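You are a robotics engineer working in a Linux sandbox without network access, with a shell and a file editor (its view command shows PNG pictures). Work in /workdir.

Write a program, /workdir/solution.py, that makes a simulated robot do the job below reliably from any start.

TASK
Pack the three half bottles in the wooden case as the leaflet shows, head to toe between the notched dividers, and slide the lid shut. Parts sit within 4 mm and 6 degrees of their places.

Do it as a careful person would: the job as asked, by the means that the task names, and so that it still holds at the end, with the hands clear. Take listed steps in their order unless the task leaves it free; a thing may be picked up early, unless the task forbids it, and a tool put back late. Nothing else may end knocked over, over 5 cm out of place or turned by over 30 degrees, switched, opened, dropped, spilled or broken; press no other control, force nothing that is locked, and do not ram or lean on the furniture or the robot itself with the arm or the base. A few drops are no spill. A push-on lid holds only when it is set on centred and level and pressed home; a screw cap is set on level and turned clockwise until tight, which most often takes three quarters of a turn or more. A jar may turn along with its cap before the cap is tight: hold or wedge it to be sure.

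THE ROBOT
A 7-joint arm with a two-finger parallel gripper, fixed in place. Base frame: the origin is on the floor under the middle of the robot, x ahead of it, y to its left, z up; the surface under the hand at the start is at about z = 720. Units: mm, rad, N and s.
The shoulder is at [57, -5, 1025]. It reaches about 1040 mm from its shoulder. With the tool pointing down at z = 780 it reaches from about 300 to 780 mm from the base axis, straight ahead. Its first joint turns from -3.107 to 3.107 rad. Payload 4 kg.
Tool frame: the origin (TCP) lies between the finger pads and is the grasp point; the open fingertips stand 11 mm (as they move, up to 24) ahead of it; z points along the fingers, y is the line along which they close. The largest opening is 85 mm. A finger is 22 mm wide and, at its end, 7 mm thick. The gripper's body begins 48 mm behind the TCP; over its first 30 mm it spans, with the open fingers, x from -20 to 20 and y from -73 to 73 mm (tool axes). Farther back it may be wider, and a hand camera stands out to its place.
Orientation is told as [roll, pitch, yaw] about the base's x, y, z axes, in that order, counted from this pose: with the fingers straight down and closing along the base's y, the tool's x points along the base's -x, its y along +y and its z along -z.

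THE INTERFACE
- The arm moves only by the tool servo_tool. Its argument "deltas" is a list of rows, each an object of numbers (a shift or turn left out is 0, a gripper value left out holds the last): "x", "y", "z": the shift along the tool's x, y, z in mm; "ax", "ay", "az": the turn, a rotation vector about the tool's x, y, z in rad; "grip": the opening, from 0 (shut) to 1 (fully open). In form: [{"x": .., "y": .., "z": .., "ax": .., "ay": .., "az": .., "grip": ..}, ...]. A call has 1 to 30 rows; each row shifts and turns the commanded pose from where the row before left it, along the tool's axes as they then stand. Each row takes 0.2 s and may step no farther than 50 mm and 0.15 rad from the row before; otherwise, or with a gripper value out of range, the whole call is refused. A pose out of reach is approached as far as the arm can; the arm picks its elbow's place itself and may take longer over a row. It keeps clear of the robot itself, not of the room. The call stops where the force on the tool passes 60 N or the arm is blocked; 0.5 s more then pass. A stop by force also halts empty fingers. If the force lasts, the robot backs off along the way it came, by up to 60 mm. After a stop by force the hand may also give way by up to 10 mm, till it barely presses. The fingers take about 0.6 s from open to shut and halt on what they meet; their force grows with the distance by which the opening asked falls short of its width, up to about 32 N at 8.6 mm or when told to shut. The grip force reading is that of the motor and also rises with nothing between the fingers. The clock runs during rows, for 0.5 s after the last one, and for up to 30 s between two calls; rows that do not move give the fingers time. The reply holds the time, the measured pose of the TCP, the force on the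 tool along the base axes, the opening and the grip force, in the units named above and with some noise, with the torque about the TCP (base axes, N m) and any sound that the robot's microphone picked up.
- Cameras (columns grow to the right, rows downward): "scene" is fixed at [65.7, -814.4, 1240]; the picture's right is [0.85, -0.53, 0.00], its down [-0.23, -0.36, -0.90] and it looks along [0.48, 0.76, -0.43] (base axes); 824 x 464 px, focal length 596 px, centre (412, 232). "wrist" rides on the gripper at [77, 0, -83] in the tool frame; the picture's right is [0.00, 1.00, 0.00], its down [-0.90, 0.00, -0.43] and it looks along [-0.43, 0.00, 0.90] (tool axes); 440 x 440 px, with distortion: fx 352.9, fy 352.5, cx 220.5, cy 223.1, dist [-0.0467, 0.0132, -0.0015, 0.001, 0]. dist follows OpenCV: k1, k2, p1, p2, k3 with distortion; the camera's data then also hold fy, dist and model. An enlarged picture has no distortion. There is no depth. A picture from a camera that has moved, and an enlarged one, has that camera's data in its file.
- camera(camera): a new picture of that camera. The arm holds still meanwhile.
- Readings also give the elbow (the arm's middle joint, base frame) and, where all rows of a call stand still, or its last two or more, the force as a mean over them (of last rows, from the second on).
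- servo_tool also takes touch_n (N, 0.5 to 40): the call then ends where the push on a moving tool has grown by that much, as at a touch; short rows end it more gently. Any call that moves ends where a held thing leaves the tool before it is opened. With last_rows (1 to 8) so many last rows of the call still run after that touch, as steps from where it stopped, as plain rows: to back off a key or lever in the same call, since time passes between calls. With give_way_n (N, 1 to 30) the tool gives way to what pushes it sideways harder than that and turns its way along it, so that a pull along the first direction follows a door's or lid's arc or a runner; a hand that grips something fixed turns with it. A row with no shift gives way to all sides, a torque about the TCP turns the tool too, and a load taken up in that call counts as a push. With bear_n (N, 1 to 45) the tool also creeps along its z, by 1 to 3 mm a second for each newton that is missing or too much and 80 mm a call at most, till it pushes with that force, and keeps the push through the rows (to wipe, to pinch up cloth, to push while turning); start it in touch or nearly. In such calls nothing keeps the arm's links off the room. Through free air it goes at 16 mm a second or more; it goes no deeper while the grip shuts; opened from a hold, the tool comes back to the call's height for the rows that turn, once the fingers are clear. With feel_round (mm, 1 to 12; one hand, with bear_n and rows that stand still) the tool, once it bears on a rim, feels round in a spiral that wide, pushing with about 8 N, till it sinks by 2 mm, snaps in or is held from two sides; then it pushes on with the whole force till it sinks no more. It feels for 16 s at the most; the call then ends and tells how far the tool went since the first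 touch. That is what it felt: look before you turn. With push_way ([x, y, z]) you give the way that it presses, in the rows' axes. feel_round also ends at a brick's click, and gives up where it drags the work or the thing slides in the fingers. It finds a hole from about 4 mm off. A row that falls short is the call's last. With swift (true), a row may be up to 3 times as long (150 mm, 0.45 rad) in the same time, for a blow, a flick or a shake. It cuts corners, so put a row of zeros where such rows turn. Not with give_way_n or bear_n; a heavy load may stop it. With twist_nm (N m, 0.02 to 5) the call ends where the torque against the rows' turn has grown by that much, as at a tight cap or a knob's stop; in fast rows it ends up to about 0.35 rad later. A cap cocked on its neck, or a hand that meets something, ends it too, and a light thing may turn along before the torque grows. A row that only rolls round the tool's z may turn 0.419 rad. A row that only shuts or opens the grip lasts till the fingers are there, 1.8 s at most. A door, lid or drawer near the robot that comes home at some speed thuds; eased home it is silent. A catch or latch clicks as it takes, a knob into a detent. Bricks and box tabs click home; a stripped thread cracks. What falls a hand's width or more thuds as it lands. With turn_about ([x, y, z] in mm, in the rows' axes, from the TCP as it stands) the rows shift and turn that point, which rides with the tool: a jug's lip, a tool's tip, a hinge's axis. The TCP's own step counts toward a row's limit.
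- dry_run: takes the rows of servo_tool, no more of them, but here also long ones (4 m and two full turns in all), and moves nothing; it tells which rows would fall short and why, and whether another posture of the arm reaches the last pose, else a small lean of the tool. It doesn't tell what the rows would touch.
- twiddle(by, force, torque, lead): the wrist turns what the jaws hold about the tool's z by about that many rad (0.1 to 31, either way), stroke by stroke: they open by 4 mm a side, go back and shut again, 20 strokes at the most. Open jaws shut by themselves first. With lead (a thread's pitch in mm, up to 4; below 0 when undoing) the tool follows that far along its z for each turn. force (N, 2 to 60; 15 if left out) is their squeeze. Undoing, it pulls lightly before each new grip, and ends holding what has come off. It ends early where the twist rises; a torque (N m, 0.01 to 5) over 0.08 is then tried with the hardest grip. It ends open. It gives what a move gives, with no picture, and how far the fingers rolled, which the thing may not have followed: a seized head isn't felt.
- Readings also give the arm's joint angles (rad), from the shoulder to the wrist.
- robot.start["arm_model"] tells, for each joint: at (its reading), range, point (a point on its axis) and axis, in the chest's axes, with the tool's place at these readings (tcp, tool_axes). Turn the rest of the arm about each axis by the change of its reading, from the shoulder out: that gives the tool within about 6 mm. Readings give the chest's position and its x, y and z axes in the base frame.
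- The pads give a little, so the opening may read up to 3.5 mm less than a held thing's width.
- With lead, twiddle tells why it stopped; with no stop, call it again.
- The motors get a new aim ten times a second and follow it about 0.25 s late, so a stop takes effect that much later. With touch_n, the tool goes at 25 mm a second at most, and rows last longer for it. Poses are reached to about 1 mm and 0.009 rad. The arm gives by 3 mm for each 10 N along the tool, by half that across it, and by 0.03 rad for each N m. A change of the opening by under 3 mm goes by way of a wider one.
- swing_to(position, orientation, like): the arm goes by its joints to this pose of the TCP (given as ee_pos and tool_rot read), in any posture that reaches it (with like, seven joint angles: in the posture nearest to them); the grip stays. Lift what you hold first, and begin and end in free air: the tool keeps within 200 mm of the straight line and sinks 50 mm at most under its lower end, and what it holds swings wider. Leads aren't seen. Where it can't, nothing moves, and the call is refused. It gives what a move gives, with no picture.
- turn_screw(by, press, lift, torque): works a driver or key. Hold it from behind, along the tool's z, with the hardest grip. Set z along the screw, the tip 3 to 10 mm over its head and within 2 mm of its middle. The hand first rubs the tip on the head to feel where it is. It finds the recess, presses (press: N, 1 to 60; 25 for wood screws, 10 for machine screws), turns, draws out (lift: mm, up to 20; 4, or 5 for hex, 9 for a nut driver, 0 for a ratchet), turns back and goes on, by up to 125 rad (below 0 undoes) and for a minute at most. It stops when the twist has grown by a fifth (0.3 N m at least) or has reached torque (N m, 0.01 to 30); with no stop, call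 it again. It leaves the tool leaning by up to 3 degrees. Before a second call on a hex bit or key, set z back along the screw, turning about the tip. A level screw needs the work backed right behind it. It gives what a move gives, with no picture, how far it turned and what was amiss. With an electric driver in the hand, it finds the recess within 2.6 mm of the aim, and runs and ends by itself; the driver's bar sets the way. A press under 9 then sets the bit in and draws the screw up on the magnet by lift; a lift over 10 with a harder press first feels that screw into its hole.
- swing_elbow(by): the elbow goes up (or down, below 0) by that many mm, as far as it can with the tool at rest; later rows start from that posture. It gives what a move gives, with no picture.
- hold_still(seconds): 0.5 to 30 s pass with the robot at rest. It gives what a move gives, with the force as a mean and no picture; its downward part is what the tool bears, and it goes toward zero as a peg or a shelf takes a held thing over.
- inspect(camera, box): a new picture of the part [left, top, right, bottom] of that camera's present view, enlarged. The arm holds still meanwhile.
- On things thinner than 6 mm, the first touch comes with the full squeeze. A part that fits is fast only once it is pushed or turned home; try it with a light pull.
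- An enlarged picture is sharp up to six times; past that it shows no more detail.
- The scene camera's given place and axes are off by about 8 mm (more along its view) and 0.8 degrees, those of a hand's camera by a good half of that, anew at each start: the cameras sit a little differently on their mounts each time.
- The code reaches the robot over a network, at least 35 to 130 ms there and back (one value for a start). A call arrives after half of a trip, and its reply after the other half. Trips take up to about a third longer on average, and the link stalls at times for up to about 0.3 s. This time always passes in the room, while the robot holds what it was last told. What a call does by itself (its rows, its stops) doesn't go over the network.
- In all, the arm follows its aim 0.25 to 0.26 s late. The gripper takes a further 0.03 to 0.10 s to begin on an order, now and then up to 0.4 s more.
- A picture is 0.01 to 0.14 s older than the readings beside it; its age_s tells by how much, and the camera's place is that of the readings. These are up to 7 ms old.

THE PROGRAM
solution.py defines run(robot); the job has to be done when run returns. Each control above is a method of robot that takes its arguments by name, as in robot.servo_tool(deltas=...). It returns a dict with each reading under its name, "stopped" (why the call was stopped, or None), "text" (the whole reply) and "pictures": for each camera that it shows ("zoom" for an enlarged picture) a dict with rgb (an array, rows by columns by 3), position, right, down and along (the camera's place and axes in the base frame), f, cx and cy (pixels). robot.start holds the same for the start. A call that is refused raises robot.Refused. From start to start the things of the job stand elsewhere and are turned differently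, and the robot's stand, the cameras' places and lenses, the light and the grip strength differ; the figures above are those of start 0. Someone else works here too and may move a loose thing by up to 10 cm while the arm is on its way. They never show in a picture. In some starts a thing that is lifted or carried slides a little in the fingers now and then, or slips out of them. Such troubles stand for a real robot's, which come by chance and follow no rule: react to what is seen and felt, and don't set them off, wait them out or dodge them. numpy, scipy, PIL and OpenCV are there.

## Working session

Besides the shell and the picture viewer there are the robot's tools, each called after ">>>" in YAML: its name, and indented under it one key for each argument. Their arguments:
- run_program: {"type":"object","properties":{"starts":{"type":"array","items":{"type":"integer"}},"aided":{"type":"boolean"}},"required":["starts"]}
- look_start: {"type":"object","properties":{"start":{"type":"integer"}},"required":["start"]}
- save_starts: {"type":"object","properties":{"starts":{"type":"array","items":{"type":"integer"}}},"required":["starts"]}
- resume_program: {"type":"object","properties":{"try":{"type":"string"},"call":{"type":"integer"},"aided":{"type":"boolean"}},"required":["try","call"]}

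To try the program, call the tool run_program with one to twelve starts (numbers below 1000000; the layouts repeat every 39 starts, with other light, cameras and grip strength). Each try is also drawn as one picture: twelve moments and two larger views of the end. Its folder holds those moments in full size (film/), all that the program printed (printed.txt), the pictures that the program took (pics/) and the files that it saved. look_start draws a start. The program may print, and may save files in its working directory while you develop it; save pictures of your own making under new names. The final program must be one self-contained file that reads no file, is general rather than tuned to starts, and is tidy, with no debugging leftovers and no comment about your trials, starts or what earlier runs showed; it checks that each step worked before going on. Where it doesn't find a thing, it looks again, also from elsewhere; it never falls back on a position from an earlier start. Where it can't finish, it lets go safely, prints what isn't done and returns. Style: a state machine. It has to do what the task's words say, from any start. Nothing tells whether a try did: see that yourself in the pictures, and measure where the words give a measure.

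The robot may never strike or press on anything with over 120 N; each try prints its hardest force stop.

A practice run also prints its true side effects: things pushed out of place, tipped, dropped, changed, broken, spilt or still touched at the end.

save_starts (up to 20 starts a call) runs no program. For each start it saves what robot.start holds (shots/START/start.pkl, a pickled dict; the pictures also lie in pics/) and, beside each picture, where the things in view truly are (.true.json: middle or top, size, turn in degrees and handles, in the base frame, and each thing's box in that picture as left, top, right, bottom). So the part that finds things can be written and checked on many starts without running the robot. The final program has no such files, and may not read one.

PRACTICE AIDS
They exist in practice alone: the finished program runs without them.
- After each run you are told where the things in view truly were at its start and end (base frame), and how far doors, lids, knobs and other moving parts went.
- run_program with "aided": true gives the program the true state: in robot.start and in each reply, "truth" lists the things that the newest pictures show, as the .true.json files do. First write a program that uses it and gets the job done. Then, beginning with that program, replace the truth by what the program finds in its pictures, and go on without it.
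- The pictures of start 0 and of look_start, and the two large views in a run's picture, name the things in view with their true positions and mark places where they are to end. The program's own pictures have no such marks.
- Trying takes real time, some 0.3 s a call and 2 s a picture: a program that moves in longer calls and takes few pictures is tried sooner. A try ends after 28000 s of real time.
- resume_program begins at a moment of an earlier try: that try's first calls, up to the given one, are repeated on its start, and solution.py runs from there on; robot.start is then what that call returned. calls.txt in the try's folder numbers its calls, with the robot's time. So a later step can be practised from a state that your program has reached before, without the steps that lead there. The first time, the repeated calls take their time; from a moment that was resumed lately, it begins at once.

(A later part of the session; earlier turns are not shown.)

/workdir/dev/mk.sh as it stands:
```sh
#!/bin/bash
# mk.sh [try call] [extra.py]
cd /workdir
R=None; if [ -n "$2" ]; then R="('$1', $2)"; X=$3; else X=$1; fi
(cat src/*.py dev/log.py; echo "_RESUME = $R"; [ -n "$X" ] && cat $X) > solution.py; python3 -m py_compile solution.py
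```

```bash
cd /workdir && cat src/d_parts.py src/e_scene.py
```

```text
# ---------------------------------------------------------------- the parts, and how to hold them

class Grasp:
    """The tool's pose in a part's frame as it holds the part, and as it comes to grip it if that differs."""

    def __init__(self, tool, width, gap, cost, approach=None):
        self.tool, self.approach = tool, tool if approach is None else approach
        self.width, self.opening, self.release, self.cost = width, width + gap, width + 5, cost


class Part:
    """A thing to pack, with its seat in the case's frame.

    Its pose is where it was last seen and its home where it first lay, on its stand; both may be None.
    """

    view = (300.0, 0.4)
    least_share = 0.7
    droop = 30.0  # how far it may hang down after a slide in the fingers
    core, core_radius = np.outer(np.linspace(-100, 100, 21), X), 0.0  # nothing else can come nearer to these points

    def __init__(self, name, shape, seat, stand=None):
        self.name, self.shape, self.seat, self.stand = name, shape, seat, stand
        self.fallen_shapes = [shape]
        self.pose = self.home = None
        self.packed = False
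        self.moves = self.setbacks = 0
        self.misses = []  # the tool's poses at which it could not be gripped

    def has_colour(self, vision, shots, place):
        """Whether what has this part's shape at a pose has its colour too."""
        return True

    def straightened(self, place):
        """Of the poses that look alike, the one that the part is described by."""
        return place

    def lowest(self, place):
        """The height of its lowest point at a pose."""
        return carried(place, [corner for box in self.shape.solids for corner in itertools.product(*zip(*box))])[:, 2].min()


class Divider(Part):
    rest_height = TABLE_Z + 25.0
    weight = 0.5
    view = (300.0, 0.0)
    THICK = 2 * DIVIDER_HALF_THICK
    END_LAND = DIVIDER_HALF_LENGTH - 12.0

    def __init__(self, wood, lower):
        height = CASE_FLOOR + DIVIDER_HALF_HEIGHT * (1 if lower else 3)
        stand = Solid([((-50, -20, -25), (50, 20, -19)), ((-50, -20, -25), (-34, 20, -10)), ((34, -20, -25), (50, 20, -10))])
        super().__init__(f"{'lower' if lower else 'upper'} {wood} divider", DividerShape(wood, lower),
                         pose((-SLOT_X if wood == "dark" else SLOT_X, 0, height), math.pi / 2 * Z), stand)
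        upside_down = DividerShape(wood, not lower)
        upside_down.posture = turned(X, math.pi)
        self.fallen_shapes = [*(FallenDividerShape(self.shape, k * math.pi / 4) for k in (2, 1, 3)), self.shape, upside_down]
        self.wood, self.lower = wood, lower
        self.nudge = np.zeros(3)  # how the slots pushed it aside when it did not go in
        self.lands = [s * x for x in (self.shape.land, self.END_LAND) for s in (-1, 1)]

    def has_colour(self, vision, shots, place):
        colour = vision.colour(shots, place, [(x + dx, 0, z) for x in self.lands for dx in (-6, 0, 6) for z in (8, 17)])
        return colour is not None and (colour[1] < 0.76 * colour[0]) == (self.wood == "dark")

    def pinch(self, spin, along, depth, pitch, twist=0.0, flip=0.0):
        """By the faces, from the top edge unless flipped. With a twist, the fingers tip a lying divider up as they shut."""
        tips = (along, 0, DIVIDER_HALF_HEIGHT - depth - 8 * abs(math.sin(pitch)) * bool(twist) - 10 * abs(twist))
        tool = turned(X, flip) @ turned(Z, spin) @ backed(tool_pose(tips, math.pi, -pitch * Y), tip_reach(self.THICK))
        hinge = turned(X, flip) @ pose(-DIVIDER_HALF_HEIGHT * Z)
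        return Grasp(tool, self.THICK, max(16, 8 + 4 * DIVIDER_HALF_HEIGHT * abs(math.sin(twist))),
                     abs(pitch) + abs(twist) + abs(along) / 150, hinge @ turned(X, twist) @ inverse(hinge) @ tool)

    def slotting_grasps(self):
        """Beside the middle notch, pitched so that the camera sees the divider's end."""
        along = self.shape.land if self.lower else 42.0
        return [self.pinch(spin, along, 13, pitch) for spin in (0, math.pi) for pitch in (0.25, 0.35)]

    def pinches(self, place, flip=0.0):
        """All grasps by the faces that suit the way the divider stands or lies."""
        tipped = wrapped(math.atan2(place[2, 1], place[2, 2]) + flip)
        twists = [-math.copysign(twist, tipped) for twist in (0, 0.3, 0.5, 0.7) if twist < abs(tipped) + 0.1]
        return [self.pinch(spin, along, 15, pitch, twist, flip) for spin, along, pitch, twist in
                itertools.product((0, math.pi), self.lands, np.arange(-2, 3) * 0.3, twists)]

    def spans(self, place):
        """The grasps by the edges of a lying or leaning divider: on its lands, or with a finger in a wide notch.

        With a twist the hand stands more upright than square to the divider, and holds it by two corners.
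        """
        back = -DIVIDER_HALF_HEIGHT if self.lower else DIVIDER_HALF_HEIGHT
        strips = [(x, 2 * DIVIDER_HALF_HEIGHT, 0.55, abs(x) / 150) for x in self.lands]
        strips += [(x, 9.5, 1.1, 1.5) for x, radius in self.shape.notches if radius == BODY_NOTCH]
        face_up = turned(X, -math.copysign(math.pi / 2, place[2, 1]))
        slope = math.atan2(*(place @ face_up)[2, 1:3])
        grasps = []
        for (along, width, most, cost), heading, pitch, depth in itertools.product(strips, (0, math.pi), (0, -0.3, 0.3), (8, 2.5)):
            for twist in {np.clip(round(-slope * share, 1), -most, most) for share in (0, 0.5, 1, 1.3)}:
                tips = (11 * abs(math.sin(pitch)) - depth - (width - 8) / 2 * abs(math.sin(twist))) * Z
                tool = (pose((along, 0, back - math.copysign(width / 2, back))) @ face_up @ turned(X, twist)
                        @ tool_pose(tips, heading, pitch * Y))
                grasps += [Grasp(backed(tool, tip_reach(width)), width, gap, cost + 2 * abs(pitch) + 2 * abs(twist) - depth / 10
                                 - gap / 8) for gap in (12, 7)]
        return grasps

    def face(self, height):
        """Points of its wood along a line at a height."""
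        top = DIVIDER_HALF_HEIGHT if self.lower else -DIVIDER_HALF_HEIGHT
        return [(x, 0, height) for x in range(-124, 125, 4)
                if all(math.hypot(x - middle, height - top) > radius for middle, radius in self.shape.notches)]


class Bottle(Part):
    """Its pose leaves out its roll, which is the turn of its label from the top."""

    rest_height = TABLE_Z + 43.0
    weight = 6.5
    least_share = 0.55
    core, core_radius = np.outer(np.linspace(-95, 15, 12), X), BOTTLE_RADIUS - 6
    BALANCE, GRIP_DEPTH, WALL_LEAN = -20.0, 10.0, 0.38
    ANGLE_STEP = 0.02

    def __init__(self, wine, side):
        stand = Solid([((-96, -43, -43), (96, 43, -37)), ((-92, -43, -43), (-78, 43, -10)), ((78, -43, -43), (92, 43, -10))])
        super().__init__(f"{wine} bottle", BottleShape(),
                         pose((0, side * NOTCH_PITCH, 43.5), (0 if side else math.pi) * Z), stand)
        self.wine, self.side = wine, side
        self.roll, self.label = 0.0, None

    def has_colour(self, vision, shots, place):
        """Red and white wine are told by their capsules; rose has a silver one over a pink body."""
        capsule, body = (vision.colour(shots, place, np.vstack([arc(x * X, radius, Z, Y, np.linspace(-0.7, 0.7, 5), X)[:, :3]
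                                                                for x in stations]))
                         for stations, radius in ((range(72, 115, 6), NECK_RADIUS), (range(-110, -77, 4), BOTTLE_RADIUS)))
        if capsule is None:
            return False
        red, green, blue = capsule
        if green < 0.55 * red:
            return self.wine == "red"
        if blue < 0.75 * green:
            return self.wine == "white"
        return self.wine == "rose" and blue > 1.05 * green and (body is None or body[1] / body[0] < 0.85 * green / red)

    def straightened(self, place):
        return pose(place[:3, 3], yaw_of(place) * Z) @ turned(Y, -math.asin(place[2, 0]))

    def unrolled_print(self, vision, shot):
        """The print on the bottle's upper side, unrolled: rows go round the bottle."""
        x, angle = np.meshgrid(np.arange(-65, 4, 0.7), np.arange(-52, 53) * self.ANGLE_STEP)
        surface = np.dstack([x, -BOTTLE_RADIUS * np.sin(angle), BOTTLE_RADIUS * np.cos(angle)])
        grey = sample(shot.rgb, vision.pixels(shot, carried(self.pose, surface)))[..., 1]
        grey /= np.percentile(grey, 80, axis=1, keepdims=True) + 20
        return ndimage.gaussian_filter(grey, 1.0) - ndimage.gaussian_filter(grey, (12, 1.0))

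    def read_roll(self, vision, shots):
        """Measure the roll against the label as it first lay, on top; a label out of sight is underneath."""
        prints = [self.unrolled_print(vision, shot) for shot in shots]
        if self.label is None:
            self.label = prints[0]
        rows, matches = len(self.label), []
        for seen, shift in itertools.product(prints, range(-65, 66)):
            now, then = seen[max(0, shift):rows + min(0, shift)], self.label[max(0, -shift):rows + min(0, -shift), 4:-4]
            matches.append((cv2.matchTemplate(now, then, cv2.TM_CCOEFF_NORMED).max() * math.sqrt(len(now) / rows), shift))
        likeness, shift = max(matches)
        _p('    roll', self.name, 'was %.2f' % self.roll, 'seen %.2f (%.2f)' % (shift * self.ANGLE_STEP, likeness))  #DBG
        if likeness > 0.3:
            self.roll = shift * self.ANGLE_STEP
        elif abs(self.roll) < 1.0:
            self.roll = math.pi

    def grasp(self, style, lean):
        """About the bottle's point of balance; a style is a heading, a pitch and an offset along the bottle."""
        heading, pitch, offset = style
        tool = pose((self.BALANCE + offset, 0, 0), lean * X) @ tool_pose((0, 0, 0), heading, pitch * Y)
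        return Grasp(backed(tool, tip_reach(2 * BOTTLE_RADIUS) - self.GRIP_DEPTH), 2 * BOTTLE_RADIUS, 9,
                     1.5 * abs(pitch) + abs(offset) / 25 + 0.2 * abs(lean))

    @staticmethod
    def styles():
        return itertools.product((0, math.pi), np.arange(-3, 4) * 0.1, (0, -34, 25))


class Lid(Part):
    rest_height = TABLE_Z + 26.0
    weight = 2.0
    droop = 75.0
    view = (370.0, 0.4)
    HOME_DEPTH = 2 * CASE_HALF_X - WALL

    def __init__(self):
        super().__init__("lid", LidShape(), self.in_grooves(self.HOME_DEPTH))

    @staticmethod
    def in_grooves(depth, height=0.0):
        """The lid's pose in the case's frame with its nose so far inside the mouth and so high over the grooves' floor."""
        return pose((CASE_HALF_X + LID_HALF_X - depth, 0, GROOVE_LOW + height))

    @staticmethod
    def grasps():
        """By the batten, leaning along it; a lean that brings the camera near the batten is the last choice."""
        for heading, lean in itertools.product((-math.pi / 2, math.pi / 2), np.arange(-20, 21) * 0.05):
            tips = (LID_HALF_X - BATTEN_WIDTH / 2, 0, LID_THICK + 1.5 + 11 * abs(math.sin(lean)))
            tool = backed(tool_pose(tips, heading, lean * X), tip_reach(BATTEN_WIDTH))
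            yield Grasp(tool, BATTEN_WIDTH, 20, 2 * abs(lean) + 1.5 * (tool[2, 0] < -0.45))


# ---------------------------------------------------------------- what is on the table

class Scene:
    """What is known of the things on the table, and how pictures bring it up to date."""

    def __init__(self):
        self.vision = Vision()
        self.case_shape, self.case = CaseShape(), None
        # The leaflet's order; the middle bottle goes in last, as the hand needs its room for the outer ones.
        self.bottles = [Bottle("rose", 1), Bottle("red", -1), Bottle("white", 0)]
        self.lid = Lid()
        self.parts = [Divider("dark", True), Divider("pale", True), *self.bottles,
                      Divider("dark", False), Divider("pale", False), self.lid]

    def seat(self, part):
        return self.case @ part.seat

    def others(self, part):
        """The shapes and poses of everything known but a part, or but the case for None."""
        things = [(other.shape, other.pose) for other in self.parts if other is not part and other.pose is not None]
        return things if part is None else [(self.case_shape, self.case), *things]

    def stands(self):
        return [(part.stand, part.home) for part in self.parts if part.stand and part.home is not None]

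    def cradles(self):
        return [bottle.home for bottle in self.bottles if bottle.home is not None]

    def free_cradles(self, bottle, shunned):
        """The places on the rack that no other bottle lies in or across, and that are not next to a shunned one."""
        others = [other for other in self.bottles if other is not bottle and other.pose is not None]
        axis = np.outer(np.linspace(-110, 110, 12), X)
        return [cradle for cradle in self.cradles() if apart(cradle, shunned.pose)[0] > (10 if shunned is bottle else 100)
                and all(other.shape.distance(carried(inverse(other.pose) @ cradle, axis)) > 33 for other in others)]

    def is_cradled(self, bottle):
        return any(distance < 20 and angle < 0.06 for distance, angle in (apart(bottle.pose, cradle) for cradle in self.cradles()))

    def is_seated(self, part):
        offset = inverse(self.seat(part)) @ part.pose
        along = abs(offset[0, 0]) if isinstance(part, Divider) else offset[0, 0]
        return norm(offset[:3, 3] * (1, 1, 0.6)) < 2.8 and along > math.cos(0.05) and offset[2, 2] > 0.95

    def lid_depth(self, place):
        """How far the nose of the lid at a pose is in the grooves, or None."""
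        offset = inverse(self.case) @ place
        x, y, z = carried(offset, -LID_HALF_X * X)
        engaged = -CASE_HALF_X < x < CASE_HALF_X - 6 and abs(y) < 7 and abs(z - GROOVE_LOW) < 7
        return CASE_HALF_X - x if engaged and norm(turn_of(offset)) < 0.1 else None

    def fit(self, shots, part, place, freedom, reaches):
        """Fit a part, or the case for None, minding what the other things hide."""
        shape = self.case_shape if part is None else part.fallen_shapes[0] if freedom == FREE else part.shape
        fit = self.vision.fit(shots, shape, place, freedom, reaches,
                              [(other.boxes, where) for other, where in self.others(part)])
        _p('    fit', part.name if part else 'case', _sh(fit.pose), 'share %.2f/%d wk %.2f' % (fit.share, fit.seen, fit.weakest), 'd', _d(place, fit.pose))  #DBG
        return fit

    def set_case(self, place):
        self.case = place
        for part in self.parts:
            if part.packed:
                part.pose = self.seat(part)

    def spot_case(self, shots):
        """Where something like the case stands, as yet with any of its sides as the mouth; or None."""
        fits = [self.fit(shots, None, place, UPRIGHT, (10, 6, 3, 2, 1))
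                for place in self.vision.search(shots, self.case_shape, TABLE_Z, 4)]
        return max((fit for fit in fits if fit.seen > 150), key=lambda fit: fit.share, default=None)

    def calibrate(self, shots, place):
        """Learn the camera's mount and the case's pose from pictures all round it; tells whether they agree."""
        trials = []
        for quarter in range(4):
            vision = Vision()
            trials.append((vision.fit(shots, self.case_shape, place @ turned(Z, quarter * math.pi / 2), UPRIGHT,
                                      (24, 18, 12, 8, 5, 3, 2, 1.5, 1, 1), calibrate=True), vision))
            _p('    calibrated', _sh(trials[-1][0].pose), trials[-1][0].share, vision.mount[:3, 3].round(2), turn_of(vision.mount).round(4))  #DBG
        fit, vision = max(trials, key=lambda trial: trial[0].merit)
        if fit.share > 0.8:
            rim = [(x, s * (CASE_HALF_Y - 3.5), CASE_RIM) for x in range(-120, 121, 20) for s in (-1, 1)]
            self.vision, vision.wood = vision, vision.colour(shots, fit.pose, rim)
            self.set_case(fit.pose)
        return fit.share > 0.8

    def track_case(self, shots, freedom=LEVEL):
        """Measure the case near where it was; tells whether it is there."""
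        fit = self.fit(shots, None, self.case, freedom, (8, 4, 2, 1))
        if fit.share > 0.6 and fit.weakest > 0.4:
            self.set_case(fit.pose)
        return fit.share > 0.6 and fit.weakest > 0.4

    def retrace_case(self, shots):
        """Search for the case after it was moved; tells whether it was found."""
        found = self.spot_case(shots)
        if found is None:
            return False
        trials = [self.fit(shots, None, shifted(found.pose, (self.case - found.pose)[2, 3] * Z)
                           @ turned(Z, quarter * math.pi / 2), LEVEL, (8, 4, 2, 1)) for quarter in range(4)]
        fit = max(trials, key=lambda trial: trial.merit)
        if fit.share > 0.7:
            self.set_case(fit.pose)
        return fit.share > 0.7

    def polished(self, shots, part, fit):
        """The best fit that is reached in small hops, since close parallel edges can hold a fit beside the truth."""
        hops = [pose(s * shift, s * turn) for shift, turn in ((4 * Y, 0 * X), (4 * Z, 0 * X), (0 * X, 0.25 * X)) for s in (-1, 1)]
        for _ in range(4):
            best = max((self.fit(shots, part, fit.pose @ hop, FREE, (3, 2, 1)) for hop in hops), key=lambda fit: fit.merit)
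            if best.merit < fit.merit + 0.2:
                break
            fit = best
        return fit

    def is_possible(self, part, place):
        """Whether a part can be at a pose: it is not one of its kind, nor inside the table, a stand, the case or the lid."""
        core, lid = carried(place, part.core), self.lid
        solids = [(self.case_shape, self.case)] + [(lid.shape, lid.pose)] * (isinstance(part, Divider) and lid.pose is not None)
        twins = [other.pose for other in self.parts if other is not part and type(other) is type(part)
                 and other.pose is not None]
        in_stand = sum(shape.distances(carried(inverse(where), core)) == 0 for shape, where in self.stands())
        return (core[:, 2].min() > TABLE_Z + part.core_radius - 2 and np.mean(in_stand) < 0.4
                and all(apart(place, twin)[0] > 12 for twin in twins)
                and all(shape.distance(carried(inverse(where), core)) > part.core_radius for shape, where in solids))

    def identify(self, shots, part, places, freedom=LEVEL):
        """The best fit of a part that starts from any of the places; or None."""
        fits = [self.fit(shots, part, place, freedom, (8, 5, 3, 2, 1)) for place in places]
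        if freedom != LEVEL:
            fits += [self.fit(shots, part, place, freedom, (3, 2, 1)) for place in places]
        if freedom == FREE:
            fits = [self.polished(shots, part, fit) for fit in sorted(fits, key=lambda fit: -fit.merit)[:4]] + fits
        for fit in sorted(fits, key=lambda fit: -fit.merit):
            fit.pose = part.straightened(fit.pose)
            if (fit.share >= part.least_share and fit.weakest > 0.3 and fit.seen > 40
                    and self.is_possible(part, fit.pose) and part.has_colour(self.vision, shots, fit.pose)):
                return fit
        return None

    def spot_level(self, shots, part):
        """Search for a part that lies as it does on its stand."""
        return self.identify(shots, part, self.vision.search(shots, part.shape, part.rest_height, 6))

    def spot_fallen(self, shots, part, around=None, spread=math.pi):
        """Search for a part that lies on the table, or around a pose for one that may lie in any way."""
        count = 35 // len(part.fallen_shapes)
        return self.identify(shots, part, [place for shape in part.fallen_shapes for place in self.vision.search(
            shots, shape, TABLE_Z + shape.lowest, count, around, spread)], FREE)

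    def spot_near(self, shots, part, around):
        """Search for a part where it was, then in line with a pose nearby, then turned in any way."""
        fits = []
        for attempt in (lambda: self.identify(shots, part, [part.pose], FREE),
                        lambda: self.spot_fallen(shots, part, around, 0.4), lambda: self.spot_fallen(shots, part, around)):
            fits += filter(None, [attempt()])
            if any(fit.share > part.least_share + 0.1 for fit in fits):
                break
        return max(fits, key=lambda fit: fit.merit, default=None)

    def set_part(self, shots, part, place):
        """Take a measured pose, made exact where the part rests on its stand or in the grooves."""
        level = pose((*place[:2, 3], part.rest_height), yaw_of(place) * Z)
        depth = self.lid_depth(place) if isinstance(part, Lid) else None
        distance, angle = apart(place, level)
        if depth is not None:
            place = self.case @ part.in_grooves(depth)
        elif 0 < distance < 3 and angle < 0.04:
            place = self.fit(shots, part, level, LEVEL, (3, 2, 1)).pose
        part.pose = place
        if isinstance(part, Bottle):
            part.read_roll(self.vision, shots)
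```

```bash
cd /workdir && dev/mk.sh /tmp/dC.py && echo built
```

```text
built
```

>>> run_program:
  starts: [0,29,26,2,8,10,12,19,20,27,32,36]
  aided: true

```text
start 0: the program ran to its end; ended at 2158 s after 934 calls; force stops 0; side effects: none; picture: runs/025_start0/film.png
truly, at the start (base frame, mm): wooden case middle [565.0, 5.0, 769.0], turned 178.0 degrees; wide notched divider middle [410.0, 300.0, 745.0], turned -90.0 degrees; wide notched divider middle [450.0, 300.0, 745.0], turned -90.0 degrees; narrow notched divider middle [410.0, -300.0, 745.0], turned -90.0 degrees; narrow notched divider middle [450.0, -300.0, 745.0], turned -90.0 degrees; red wine half bottle middle [684.0, 300.0, 763.0], turned 180.0 degrees; white wine half bottle middle [610.0, 300.0, 763.0], turned 0.0 degrees; rose wine half bottle middle [536.0, 300.0, 763.0], turned 180.0 degrees; sliding lid middle [617.0, -314.0, 757.0], turned -90.0 degrees; leaflet middle [890.0, 147.0, 853.0], turned -90.0 degrees
truly, at the end (base frame, mm): wooden case middle [563.0, 3.0, 769.0], turned 178.0 degrees; wide notched divider middle [643.0, -1.0, 783.0], turned -92.0 degrees; narrow notched divider middle [483.0, 6.0, 745.0], turned 88.0 degrees; narrow notched divider middle [635.0, -67.0, 821.0], turned -142.0 degrees; red wine half bottle middle [566.0, 76.0, 763.0], turned 88.0 degrees; white wine half bottle middle [565.0, 2.0, 763.0], turned -92.0 degrees; rose wine half bottle middle [562.0, -72.0, 763.0], turned 88.0 degrees; sliding lid middle [617.0, -314.0, 757.0], turned -90.0 degrees
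carry, white bottle: it left the fingers
carry, upper dark divider: (test drop)
slot_divider, upper dark divider: it does not go down the slots
carry, upper pale divider: (test drop)
pick, upper pale divider: the fingers missed it
pick, upper pale divider: the fingers missed it
pick, upper pale divider: the fingers missed it
pick, upper pale divider: the fingers missed it
pick, upper pale divider: the fingers missed it
pick, upper pale divider: the fingers missed it
RESULT 0:ok/1/0 1:ok/1/0 2:ok/1/0 3:ok/2/0 4:ok/4/1 5:ok/5/2 6:FAIL/14/7 7:FAIL/0/0
Not packed: upper pale divider, lid.

start 29: the program ran to its end; ended at 3341 s after 1384 calls; force stops 0; side effects: none; picture: runs/025_start29/film.png
truly, at the start (base frame, mm): wooden case middle [555.0, 13.0, 769.0], turned -178.0 degrees; wide notched divider middle [410.0, 300.0, 745.0], turned -90.0 degrees; wide notched divider middle [450.0, 300.0, 745.0], turned -90.0 degrees; narrow notched divider middle [410.0, -300.0, 745.0], turned -90.0 degrees; narrow notched divider middle [450.0, -300.0, 745.0], turned -90.0 degrees; red wine half bottle middle [684.0, 300.0, 763.0], turned 180.0 degrees; white wine half bottle middle [610.0, 300.0, 763.0], turned 0.0 degrees; rose wine half bottle middle [536.0, 300.0, 763.0], turned 180.0 degrees; sliding lid middle [617.0, -314.0, 757.0], turned -90.0 degrees
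truly, at the end (base frame, mm): wooden case middle [557.0, 12.0, 769.0], turned -178.0 degrees; wide notched divider middle [637.0, 15.0, 745.0], turned 92.0 degrees; wide notched divider middle [617.0, -310.0, 755.0], turned -44.0 degrees; narrow notched divider middle [476.0, 9.0, 745.0], turned -88.0 degrees; narrow notched divider middle [494.0, -321.0, 755.0], turned -148.0 degrees; red wine half bottle middle [556.0, 86.0, 763.0], turned 92.0 degrees; white wine half bottle middle [557.0, 12.0, 763.0], turned -88.0 degrees; rose wine half bottle middle [562.0, -62.0, 763.0], turned 92.0 degrees; sliding lid middle [614.0, -318.0, 757.0], turned -90.0 degrees; leaflet middle [860.0, 58.0, 853.0], turned -92.0 degrees
carry, upper dark divider: (test drop)
pick, upper dark divider: the fingers missed it
carry, upper pale divider: (test drop)
plan, upper pale divider: there is no room to grip it
plan, upper pale divider: there is no room to grip it
plan, upper pale divider: there is no room to grip it
plan, upper pale divider: there is no room to grip it
plan, upper pale divider: there is no room to grip it
plan, upper pale divider: there is no room to grip it
RESULT 0:ok/1/0 1:ok/1/0 2:ok/1/0 3:ok/3/0 4:ok/2/0 5:FAIL/26/2 6:FAIL/1/7 7:FAIL/0/0
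Not packed: upper dark divider, upper pale divider, lid.

start 26: the program ran to its end; ended at 1232 s after 546 calls; force stops 0; side effects: none; picture: runs/025_start26/film.png
truly, at the start (base frame, mm): wooden case middle [544.0, 108.0, 769.0], turned 87.0 degrees; wide notched divider middle [410.0, 400.0, 745.0], turned -90.0 degrees; wide notched divider middle [450.0, 400.0, 745.0], turned -90.0 degrees; narrow notched divider middle [410.0, -200.0, 745.0], turned -90.0 degrees; narrow notched divider middle [450.0, -200.0, 745.0], turned -90.0 degrees; red wine half bottle middle [684.0, 400.0, 763.0], turned 180.0 degrees; white wine half bottle middle [610.0, 400.0, 763.0], turned 0.0 degrees; rose wine half bottle middle [536.0, 400.0, 763.0], turned 180.0 degrees; sliding lid middle [617.0, -214.0, 757.0], turned -90.0 degrees
truly, at the end (base frame, mm): wooden case middle [544.0, 108.0, 769.0], turned 87.0 degrees; sliding lid middle [545.0, 114.0, 814.0], turned 87.0 degrees
carry, upper dark divider: (test drop)
carry, upper pale divider: (test drop)
carry, lid: (test drop)
RESULT 0:ok/1/0 1:ok/1/0 2:ok/1/0 3:ok/3/0 4:ok/2/0 5:ok/4/1 6:ok/2/1 7:ok/2/1
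The case is packed and shut.

start 2: the program ran to its end; ended at 1518 s after 720 calls; force stops 0; side effects: none; picture: runs/025_start2/film.png
truly, at the start (base frame, mm): wooden case middle [685.0, 51.0, 769.0], turned -95.0 degrees; wide notched divider middle [510.0, 350.0, 745.0], turned -90.0 degrees; wide notched divider middle [550.0, 350.0, 745.0], turned -90.0 degrees; narrow notched divider middle [510.0, -250.0, 745.0], turned -90.0 degrees; narrow notched divider middle [550.0, -250.0, 745.0], turned -90.0 degrees; red wine half bottle middle [784.0, 350.0, 763.0], turned 180.0 degrees; white wine half bottle middle [710.0, 350.0, 763.0], turned 0.0 degrees; rose wine half bottle middle [636.0, 350.0, 763.0], turned 180.0 degrees; sliding lid middle [717.0, -264.0, 757.0], turned -90.0 degrees
truly, at the end (base frame, mm): wooden case middle [685.0, 51.0, 769.0], turned -95.0 degrees; sliding lid middle [685.0, 45.0, 814.0], turned -96.0 degrees; leaflet middle [983.0, 147.0, 853.0], turned -92.0 degrees
slot_divider, lower pale divider: it left the fingers
carry, upper dark divider: (test drop)
carry, upper pale divider: (test drop)
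slide_lid, lid: (test drop)
slide_lid, lid: it does not enter the grooves
slide_lid, lid: the case's sides are not to be felt
slide_lid, lid: it does not enter the grooves
RESULT 0:ok/1/0 1:ok/1/1 2:ok/1/0 3:ok/6/0 4:ok/2/0 5:ok/2/1 6:ok/2/1 7:ok/5/4
The case is packed and shut.

start 8: the program ran to its end; ended at 1695 s after 768 calls; force stops 0; side effects: none; picture: runs/025_start8/film.png
truly, at the start (base frame, mm): wooden case middle [687.0, -6.0, 769.0], turned -93.0 degrees; wide notched divider middle [510.0, 300.0, 745.0], turned -90.0 degrees; wide notched divider middle [550.0, 300.0, 745.0], turned -90.0 degrees; narrow notched divider middle [510.0, -300.0, 745.0], turned -90.0 degrees; narrow notched divider middle [550.0, -300.0, 745.0], turned -90.0 degrees; red wine half bottle middle [784.0, 300.0, 763.0], turned 180.0 degrees; white wine half bottle middle [710.0, 300.0, 763.0], turned 0.0 degrees; rose wine half bottle middle [636.0, 300.0, 763.0], turned 180.0 degrees; sliding lid middle [717.0, -314.0, 757.0], turned -90.0 degrees
truly, at the end (base frame, mm): wooden case middle [687.0, -5.0, 769.0], turned -93.0 degrees; sliding lid middle [686.0, -11.0, 814.0], turned -93.0 degrees; leaflet middle [955.0, 99.0, 853.0], turned -93.0 degrees
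carry, upper dark divider: (test drop)
pick, upper dark divider: the fingers met something
carry, upper pale divider: (test drop)
slide_lid, lid: (test drop)
RESULT 0:ok/1/0 1:ok/1/0 2:ok/1/0 3:ok/4/0 4:ok/2/0 5:ok/5/2 6:ok/5/1 7:ok/2/1
The case is packed and shut.

start 10: the program ran to its end; ended at 1796 s after 829 calls; force stops 0; side effects: none; picture: runs/025_start10/film.png
truly, at the start (base frame, mm): wooden case middle [622.0, 152.0, 769.0], turned -96.0 degrees; wide notched divider middle [460.0, 450.0, 745.0], turned -90.0 degrees; wide notched divider middle [500.0, 450.0, 745.0], turned -90.0 degrees; narrow notched divider middle [460.0, -150.0, 745.0], turned -90.0 degrees; narrow notched divider middle [500.0, -150.0, 745.0], turned -90.0 degrees; red wine half bottle middle [734.0, 450.0, 763.0], turned 180.0 degrees; white wine half bottle middle [660.0, 450.0, 763.0], turned 0.0 degrees; rose wine half bottle middle [586.0, 450.0, 763.0], turned 180.0 degrees; sliding lid middle [667.0, -164.0, 757.0], turned -90.0 degrees
truly, at the end (base frame, mm): wooden case middle [622.0, 153.0, 769.0], turned -96.0 degrees; sliding lid middle [621.0, 147.0, 814.0], turned -96.0 degrees; leaflet middle [916.0, 201.0, 853.0], turned -87.0 degrees
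carry, upper dark divider: (test drop)
carry, upper pale divider: (test drop)
slide_lid, lid: (test drop)
slide_lid, lid: the case's sides are not to be felt
slide_lid, lid: the case's sides are not to be felt
RESULT 0:ok/1/0 1:ok/1/0 2:ok/1/0 3:ok/5/0 4:ok/2/0 5:ok/4/1 6:ok/5/1 7:ok/4/3
The case is packed and shut.

start 12: the program ran to its end; ended at 1851 s after 793 calls; force stops 0; side effects: none; picture: runs/025_start12/film.png
truly, at the start (base frame, mm): wooden case middle [517.0, 62.0, 769.0], turned -90.0 degrees; wide notched divider middle [360.0, 350.0, 745.0], turned -90.0 degrees; wide notched divider middle [400.0, 350.0, 745.0], turned -90.0 degrees; narrow notched divider middle [360.0, -250.0, 745.0], turned -90.0 degrees; narrow notched divider middle [400.0, -250.0, 745.0], turned -90.0 degrees; red wine half bottle middle [634.0, 350.0, 763.0], turned 180.0 degrees; white wine half bottle middle [560.0, 350.0, 763.0], turned 0.0 degrees; rose wine half bottle middle [486.0, 350.0, 763.0], turned 180.0 degrees; sliding lid middle [567.0, -264.0, 757.0], turned -90.0 degrees
truly, at the end (base frame, mm): wooden case middle [517.0, 64.0, 769.0], turned -90.0 degrees; sliding lid middle [517.0, 58.0, 814.0], turned -90.0 degrees; leaflet middle [825.0, 53.0, 853.0], turned -90.0 degrees
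carry, lower pale divider: it left the fingers
carry, white bottle: it left the fingers
carry, upper dark divider: (test drop)
pick, upper dark divider: the fingers met something
pick, upper dark divider: the fingers met something
carry, upper pale divider: (test drop)
RESULT 0:ok/1/0 1:ok/4/1 2:ok/1/0 3:ok/3/0 4:ok/2/1 5:ok/4/3 6:ok/5/1 7:ok/1/0
The case is packed and shut.

start 19: the program ran to its end; ended at 1457 s after 665 calls; force stops 0; side effects: none; picture: runs/025_start19/film.png
truly, at the start (base frame, mm): wooden case middle [643.0, 45.0, 769.0], turned -91.0 degrees; wide notched divider middle [510.0, 350.0, 745.0], turned -90.0 degrees; wide notched divider middle [550.0, 350.0, 745.0], turned -90.0 degrees; narrow notched divider middle [510.0, -250.0, 745.0], turned -90.0 degrees; narrow notched divider middle [550.0, -250.0, 745.0], turned -90.0 degrees; red wine half bottle middle [784.0, 350.0, 763.0], turned 180.0 degrees; white wine half bottle middle [710.0, 350.0, 763.0], turned 0.0 degrees; rose wine half bottle middle [636.0, 350.0, 763.0], turned 180.0 degrees; sliding lid middle [717.0, -264.0, 757.0], turned -90.0 degrees
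truly, at the end (base frame, mm): wooden case middle [640.0, 46.0, 769.0], turned -91.0 degrees; sliding lid middle [639.0, 40.0, 814.0], turned -91.0 degrees
carry, lower pale divider: it left the fingers
slot_divider, lower pale divider: the case's sides do not bear it
slot_divider, lower pale divider: it left the fingers
carry, upper dark divider: (test drop)
pick, upper dark divider: the fingers met something
carry, upper pale divider: (test drop)
carry, lid: (test drop)
RESULT 0:ok/1/0 1:ok/3/3 2:ok/1/0 3:ok/6/0 4:ok/2/0 5:ok/4/2 6:ok/1/1 7:ok/2/1
The case is packed and shut.

start 20: the program ran to its end; ended at 1474 s after 664 calls; force stops 0; side effects: none; picture: runs/025_start20/film.png
truly, at the start (base frame, mm): wooden case middle [635.0, 147.0, 769.0], turned -83.0 degrees; wide notched divider middle [460.0, 450.0, 745.0], turned -90.0 degrees; wide notched divider middle [500.0, 450.0, 745.0], turned -90.0 degrees; narrow notched divider middle [460.0, -150.0, 745.0], turned -90.0 degrees; narrow notched divider middle [500.0, -150.0, 745.0], turned -90.0 degrees; red wine half bottle middle [734.0, 450.0, 763.0], turned 180.0 degrees; white wine half bottle middle [660.0, 450.0, 763.0], turned 0.0 degrees; rose wine half bottle middle [586.0, 450.0, 763.0], turned 180.0 degrees; sliding lid middle [667.0, -164.0, 757.0], turned -90.0 degrees
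truly, at the end (base frame, mm): wooden case middle [636.0, 147.0, 769.0], turned -83.0 degrees; sliding lid middle [637.0, 142.0, 814.0], turned -83.0 degrees
carry, lower dark divider: it left the fingers
carry, upper dark divider: (test drop)
carry, upper pale divider: (test drop)
slide_lid, lid: (test drop)
RESULT 0:ok/2/1 1:ok/1/0 2:ok/1/0 3:ok/5/0 4:ok/2/0 5:ok/2/1 6:ok/5/1 7:ok/2/1
The case is packed and shut.

start 27: the program ran to its end; ended at 1324 s after 587 calls; force stops 0; side effects: none; picture: runs/025_start27/film.png
truly, at the start (base frame, mm): wooden case middle [585.0, 152.0, 769.0], turned -81.0 degrees; wide notched divider middle [410.0, 450.0, 745.0], turned -90.0 degrees; wide notched divider middle [450.0, 450.0, 745.0], turned -90.0 degrees; narrow notched divider middle [410.0, -150.0, 745.0], turned -90.0 degrees; narrow notched divider middle [450.0, -147.0, 745.0], turned -90.0 degrees; red wine half bottle middle [684.0, 450.0, 763.0], turned 180.0 degrees; white wine half bottle middle [610.0, 450.0, 763.0], turned 0.0 degrees; rose wine half bottle middle [536.0, 450.0, 763.0], turned 180.0 degrees; sliding lid middle [617.0, -164.0, 757.0], turned -90.0 degrees
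truly, at the end (base frame, mm): wooden case middle [586.0, 152.0, 769.0], turned -81.0 degrees; sliding lid middle [587.0, 146.0, 814.0], turned -81.0 degrees
carry, upper dark divider: (test drop)
pick, upper dark divider: the fingers met something
carry, upper pale divider: (test drop)
carry, lid: (test drop)
RESULT 0:ok/1/0 1:ok/1/0 2:ok/1/0 3:ok/3/0 4:ok/2/0 5:ok/4/2 6:ok/2/1 7:ok/2/1
The case is packed and shut.

start 32: the program ran to its end; ended at 1541 s after 687 calls; force stops 0; side effects: none; picture: runs/025_start32/film.png
truly, at the start (base frame, mm): wooden case middle [663.0, 10.0, 769.0], turned -93.0 degrees; wide notched divider middle [510.0, 300.0, 745.0], turned -90.0 degrees; wide notched divider middle [550.0, 300.0, 745.0], turned -90.0 degrees; narrow notched divider middle [510.0, -300.0, 745.0], turned -90.0 degrees; narrow notched divider middle [550.0, -300.0, 745.0], turned -90.0 degrees; red wine half bottle middle [784.0, 300.0, 763.0], turned 180.0 degrees; white wine half bottle middle [710.0, 300.0, 763.0], turned 0.0 degrees; rose wine half bottle middle [636.0, 300.0, 763.0], turned 180.0 degrees; sliding lid middle [717.0, -314.0, 757.0], turned -90.0 degrees
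truly, at the end (base frame, mm): wooden case middle [663.0, 11.0, 769.0], turned -93.0 degrees; sliding lid middle [662.0, 6.0, 814.0], turned -93.0 degrees; leaflet middle [953.0, 90.0, 853.0], turned -90.0 degrees
carry, upper dark divider: (test drop)
carry, upper pale divider: (test drop)
slide_lid, lid: (test drop)
RESULT 0:ok/1/0 1:ok/1/0 2:ok/1/0 3:ok/4/0 4:ok/2/0 5:ok/4/1 6:ok/5/1 7:ok/2/1
The case is packed and shut.

start 36: the program ran to its end; ended at 1204 s after 548 calls; force stops 0; side effects: none; picture: runs/025_start36/film.png
truly, at the start (base frame, mm): wooden case middle [565.0, 154.0, 769.0], turned -90.0 degrees; wide notched divider middle [410.0, 450.0, 745.0], turned -90.0 degrees; wide notched divider middle [450.0, 450.0, 745.0], turned -90.0 degrees; narrow notched divider middle [410.0, -147.0, 745.0], turned -89.0 degrees; narrow notched divider middle [450.0, -150.0, 745.0], turned -90.0 degrees; red wine half bottle middle [684.0, 450.0, 763.0], turned 180.0 degrees; white wine half bottle middle [610.0, 450.0, 763.0], turned 0.0 degrees; rose wine half bottle middle [536.0, 450.0, 763.0], turned 180.0 degrees; sliding lid middle [617.0, -164.0, 757.0], turned -90.0 degrees; leaflet middle [846.0, 218.0, 853.0], turned -93.0 degrees
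truly, at the end (base frame, mm): wooden case middle [565.0, 152.0, 769.0], turned -90.0 degrees; sliding lid middle [566.0, 147.0, 814.0], turned -90.0 degrees; leaflet middle [846.0, 218.0, 853.0], turned -93.0 degrees
carry, upper dark divider: (test drop)
carry, upper pale divider: (test drop)
carry, lid: (test drop)
RESULT 0:ok/1/0 1:ok/1/0 2:ok/1/0 3:ok/3/0 4:ok/2/0 5:ok/4/1 6:ok/2/1 7:ok/2/1
The case is packed and shut.
```

```bash
cd /workdir && cat dev/dl.sh dev/nr.py dev/tr.py dev/pv.py; grep -n -E "way|!!" runs/025_start0/dbg.txt | tail -50 | cut -c1-190
```

```text
#!/bin/bash
# dl.sh run : compact debug log
d=/workdir/runs/$1; [ -d $d ] || d=$(ls -d /workdir/runs/$1* | tail -1)
sed -n '/== CHOOSE\|== FIND\|== PICK\|== CARRY\|== SET\|== SLIDE\|== CHECK/,$p' $d/dbg.txt | sed -e 's/ q \[[^]]*\]//' -e 's/^ *//' -e 's/stopped in row \([0-9]*\): the force.*/TOUCH \1/' -e 's/  */ /g' -e 's/tilt \[0\. 0\.\] //' | grep -v "^picture\|== CHOOSE" | cut -c1-170
exec(open('/workdir/dev/p2.py').read())
# nr.py run text [k]: the search pictures before the k-th setback with that text
import re
def call_before(run,text,k=0):
    L=open(sorted(glob.glob('/workdir/runs/%s*'%run))[0]+'/dbg.txt').read().split('\n');n=0;out=[]
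    for l in L:
        m=re.match(r'== \S+ .*call (\d+)',l)
        if m: n=int(m.group(1))
        if l.startswith('!!') and text in l: out.append(n)
    return out[k]
def crop(sc,s,p,half=130,z=1.6):
    u,v=sc.vision.pixels(s,p).astype(int);u=int(np.clip(u,half,440-half));v=int(np.clip(v,half,440-half))
    return cv2.resize(bgr(s)[v-half:v+half,u-half:u+half],None,fx=z,fy=z,interpolation=cv2.INTER_CUBIC)
def report(run,text,k=0,count=2):
    n=call_before(run,text,k);S=shots_of(run);sc,part,d=scene_at(run,n)
    ids=[i for i in S if i<=n][-count:]
    print(run,n,part.name,show(part.pose),'roll %.2f'%getattr(part,'roll',0),'in case',show(inverse(sc.case)@part.pose))
    print('    truth',[(t['name'][:6],t['centre'],t['yaw'],t['tilt']) for t in S[ids[-1]].truth or [] if norm(np.array(t['centre'])-part.pose[:3,3])<90])
    return [crop(sc,S[i],part.pose[:3,3],150,1.45) for i in ids]
if __name__=='__main__' and sys.argv[0].endswith('nr.py'):
    a=sys.argv[1:];ims=[]
    for run,text in zip(a[::2],a[1::2]): ims+=report(run,text)
    tile(ims,4)
exec(open('/workdir/dev/lib.py').read())
# tr.py run from to name
S=shots_of(sys.argv[1]);a,b=int(sys.argv[2]),int(sys.argv[3])
for i,s in S.items():
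    if a<=i<=b: print(i,s.tag[:24],s.tool[:3,3].round(1),[(t['name'][:6],t['centre'],t['yaw'],t['tilt'],t['foot_top_z']) for t in s.truth or [] if any(k in t['name'] for k in sys.argv[4:]) and (norm(np.array(t['centre'])-s.tool[:3,3])<160 or 'case' in t['name'])])
exec(open('/workdir/dev/lib.py').read())
S=shots_of(sys.argv[1]);sc=float(sys.argv[2]);ids=[int(a) for a in sys.argv[3:]]
ims=[cv2.resize(bgr(S[i]),(int(440*sc),int(440*sc)),interpolation=cv2.INTER_CUBIC) for i in ids]
for im,i in zip(ims,ids): cv2.putText(im,str(i),(4,16),0,0.6,(0,255,0),2)
tile(ims,min(len(ims),max(1,int(1800/440/sc))))
91:    way SLOT_DIVIDER cost 3.40 [23.5 -0.  29.5] z [-0.    0.25 -0.97] [-0.01 -0.25 -0.97] to [645.3   2.  757.2] yaw -92.34 tilt [-0. -0.]
156:    way SLOT_DIVIDER cost 0.94 [-38.5   0.   29.5] z [-0.   -0.25 -0.97] [ 0.01  0.25 -0.97] to [485.4   8.7 745.2] yaw -92.34 tilt [-0. -0.]
223:    way SEAT_BOTTLE cost 0.34 [-20.8  -3.1   7.8] z [ 0.37 -0.1  -0.92] [-0.11 -0.37 -0.92] to [560.7 -69.7 763.7] yaw 178.03 tilt [ 0. -0.]
294:    way SET_ASIDE cost 1.97 [-19.2   3.3   7.8] z [ 0.39 -0.1  -0.92] [-0.39  0.1  -0.92] to [536.7 300.  763. ] yaw -89.85 tilt [0. 0.]
308:!! it left the fingers
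489:    way SET_ASIDE cost 11.73 [-53.2  -1.7   8.3] z [-0.2   0.01 -0.98] [-0.39  0.1  -0.92] to [536.7 300.  763. ] yaw -89.85 tilt [  0.  -32.4]
540:    way ROLL_BOTTLE cost 0.21 [-20.   -0.8   8.4] z [ 0.1  0.  -1. ] [ 0.64  0.   -0.76] to [685.2 300.2 763. ] yaw -89.94 tilt [-0.  32.4]
568:    way SEAT_BOTTLE cost 0.08 [-20.   -1.2   8.4] z [ 0.14  0.   -0.99] [ 0.01  0.37 -0.93] to [566.1  76.8 763.7] yaw 177.75 tilt [ -0.  -28.5]
634:    way ROLL_BOTTLE cost 0.35 [-20.   -4.1   7.5] z [ 0.48  0.   -0.88] [-0.3  -0.   -0.96] to [536.8 300.3 763. ] yaw -89.80 tilt [ -0.  -41.1]
661:    way SEAT_BOTTLE cost 1.61 [-54.   -0.5   8.5] z [ 0.06  0.   -1.  ] [-0.  0. -1.] to [563.3   2.7 763.7] yaw -2.24 tilt [ 0.  -3.4]
725:    way SLOT_DIVIDER cost 0.53 [36.  -0.  29.5] z [ 0.    0.25 -0.97] [-0.01 -0.25 -0.97] to [643.3  -0.4 783.2] yaw -92.26 tilt [-0. -0.]
744:!! (test drop)
1019:    way SET_ASIDE cost 0.98 [115.   -0.   28.2] z [-0.  0. -1.] [ 0.  0. -1.] to [693.1  -2.4 836.6] yaw 87.77 tilt [-0.  0.]
1088:    way SLOT_DIVIDER cost 0.53 [36.  -0.  29.5] z [ 0.03  0.25 -0.97] [-0.01 -0.25 -0.97] to [643.2  -0.4 783.2] yaw -92.23 tilt [ 0. -0.]
1143:    way SLOT_DIVIDER cost 0.53 [-36.    0.   29.5] z [ 0.01  0.3  -0.96] [ 0.01  0.25 -0.97] to [643.   -0.2 783.2] yaw -92.26 tilt [-0.  0.]
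1179:!! it does not go down the slots
1254:    way SLOT_DIVIDER cost 0.53 [36.  -0.  29.5] z [ 0.02  0.25 -0.97] [-0.01 -0.25 -0.97] to [643.3  -0.3 783.2] yaw -92.25 tilt [ 0. -0.]
1327:    way SLOT_DIVIDER cost 0.53 [-36.    0.   29.5] z [-0.   -0.25 -0.97] [ 0.01  0.25 -0.97] to [483.6   6.  783.2] yaw -92.26 tilt [0. 0.]
1343:!! (test drop)
1650:    way SET_ASIDE cost -0.55 [51.2 22.3  0. ] z [ 0.01 -0.29 -0.96] [ 0.3   0.   -0.96] to [ 617.6 -305.5  756. ] yaw -179.93 tilt [ 0.  57.3]
1734:    way SET_ASIDE cost 2.05 [44.5 20.   0. ] z [-0.   -0.01 -1.  ] [ 0.  0. -1.] to [641.3 -79.4 821.6] yaw 42.73 tilt [ 0.  57.3]
1805:    way SET_ASIDE cost 2.92 [-128.7   -0.    12.5] z [-0.01  0.85 -0.53] [ 0.02  0.56 -0.83] to [693.4  -2.4 836.6] yaw 87.73 tilt [ 0. -0.]
1815:!! the fingers missed it
1955:    way SET_ASIDE cost 1.77 [44.5 20.   0. ] z [ 0. -0. -1.] [-0. -0. -1.] to [641.3 -79.3 821.6] yaw 42.74 tilt [ 0.  57.3]
2026:    way SET_ASIDE cost 2.93 [-128.7    0.    12.5] z [-0.01  0.85 -0.53] [ 0.02  0.56 -0.83] to [693.3  -2.2 836.6] yaw 87.74 tilt [-0.  0.]
2037:!! the fingers missed it
2190:    way SET_ASIDE cost 3.27 [44.5 20.   0. ] z [ 0.01 -0.01 -1.  ] [-0. -0. -1.] to [641.2 -79.5 821.6] yaw 42.75 tilt [-0.  57.3]
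2261:    way SET_ASIDE cost 4.46 [-128.7    0.    12.5] z [-0.02  0.85 -0.53] [ 0.02  0.56 -0.83] to [693.3  -2.5 836.6] yaw 87.75 tilt [0. 0.]
2274:!! the fingers missed it
2421:    way SET_ASIDE cost 3.27 [44.5 20.   0. ] z [ 0.01 -0.   -1.  ] [-0. -0. -1.] to [641.3 -79.4 821.6] yaw 42.71 tilt [-0.  57.3]
2488:    way SET_ASIDE cost 4.48 [-128.7   -0.    12.5] z [-0.02  0.85 -0.53] [ 0.02  0.56 -0.83] to [693.4  -2.4 836.6] yaw 87.71 tilt [-0. -0.]
2498:!! the fingers missed it
2640:    way SET_ASIDE cost 4.77 [44.5 20.   0. ] z [ 0.01 -0.   -1.  ] [-0. -0. -1.] to [641.4 -79.4 821.6] yaw 42.74 tilt [-0.  57.3]
2707:    way SET_ASIDE cost 5.93 [-128.7    0.    12.5] z [-0.01  0.85 -0.53] [ 0.02  0.56 -0.83] to [693.4  -2.4 836.6] yaw 87.74 tilt [-0.  0.]
2720:!! the fingers missed it
2873:    way SET_ASIDE cost 4.77 [44.5 20.   0. ] z [ 0.01 -0.01 -1.  ] [-0. -0. -1.] to [641.4 -79.4 821.6] yaw 42.74 tilt [ 0.  57.3]
2938:    way SET_ASIDE cost 6.12 [-128.7   -0.    12.5] z [-0.02  0.85 -0.53] [ 0.02  0.56 -0.83] to [693.5  -2.4 836.6] yaw 87.74 tilt [-0.  0.]
2950:!! the fingers missed it
```

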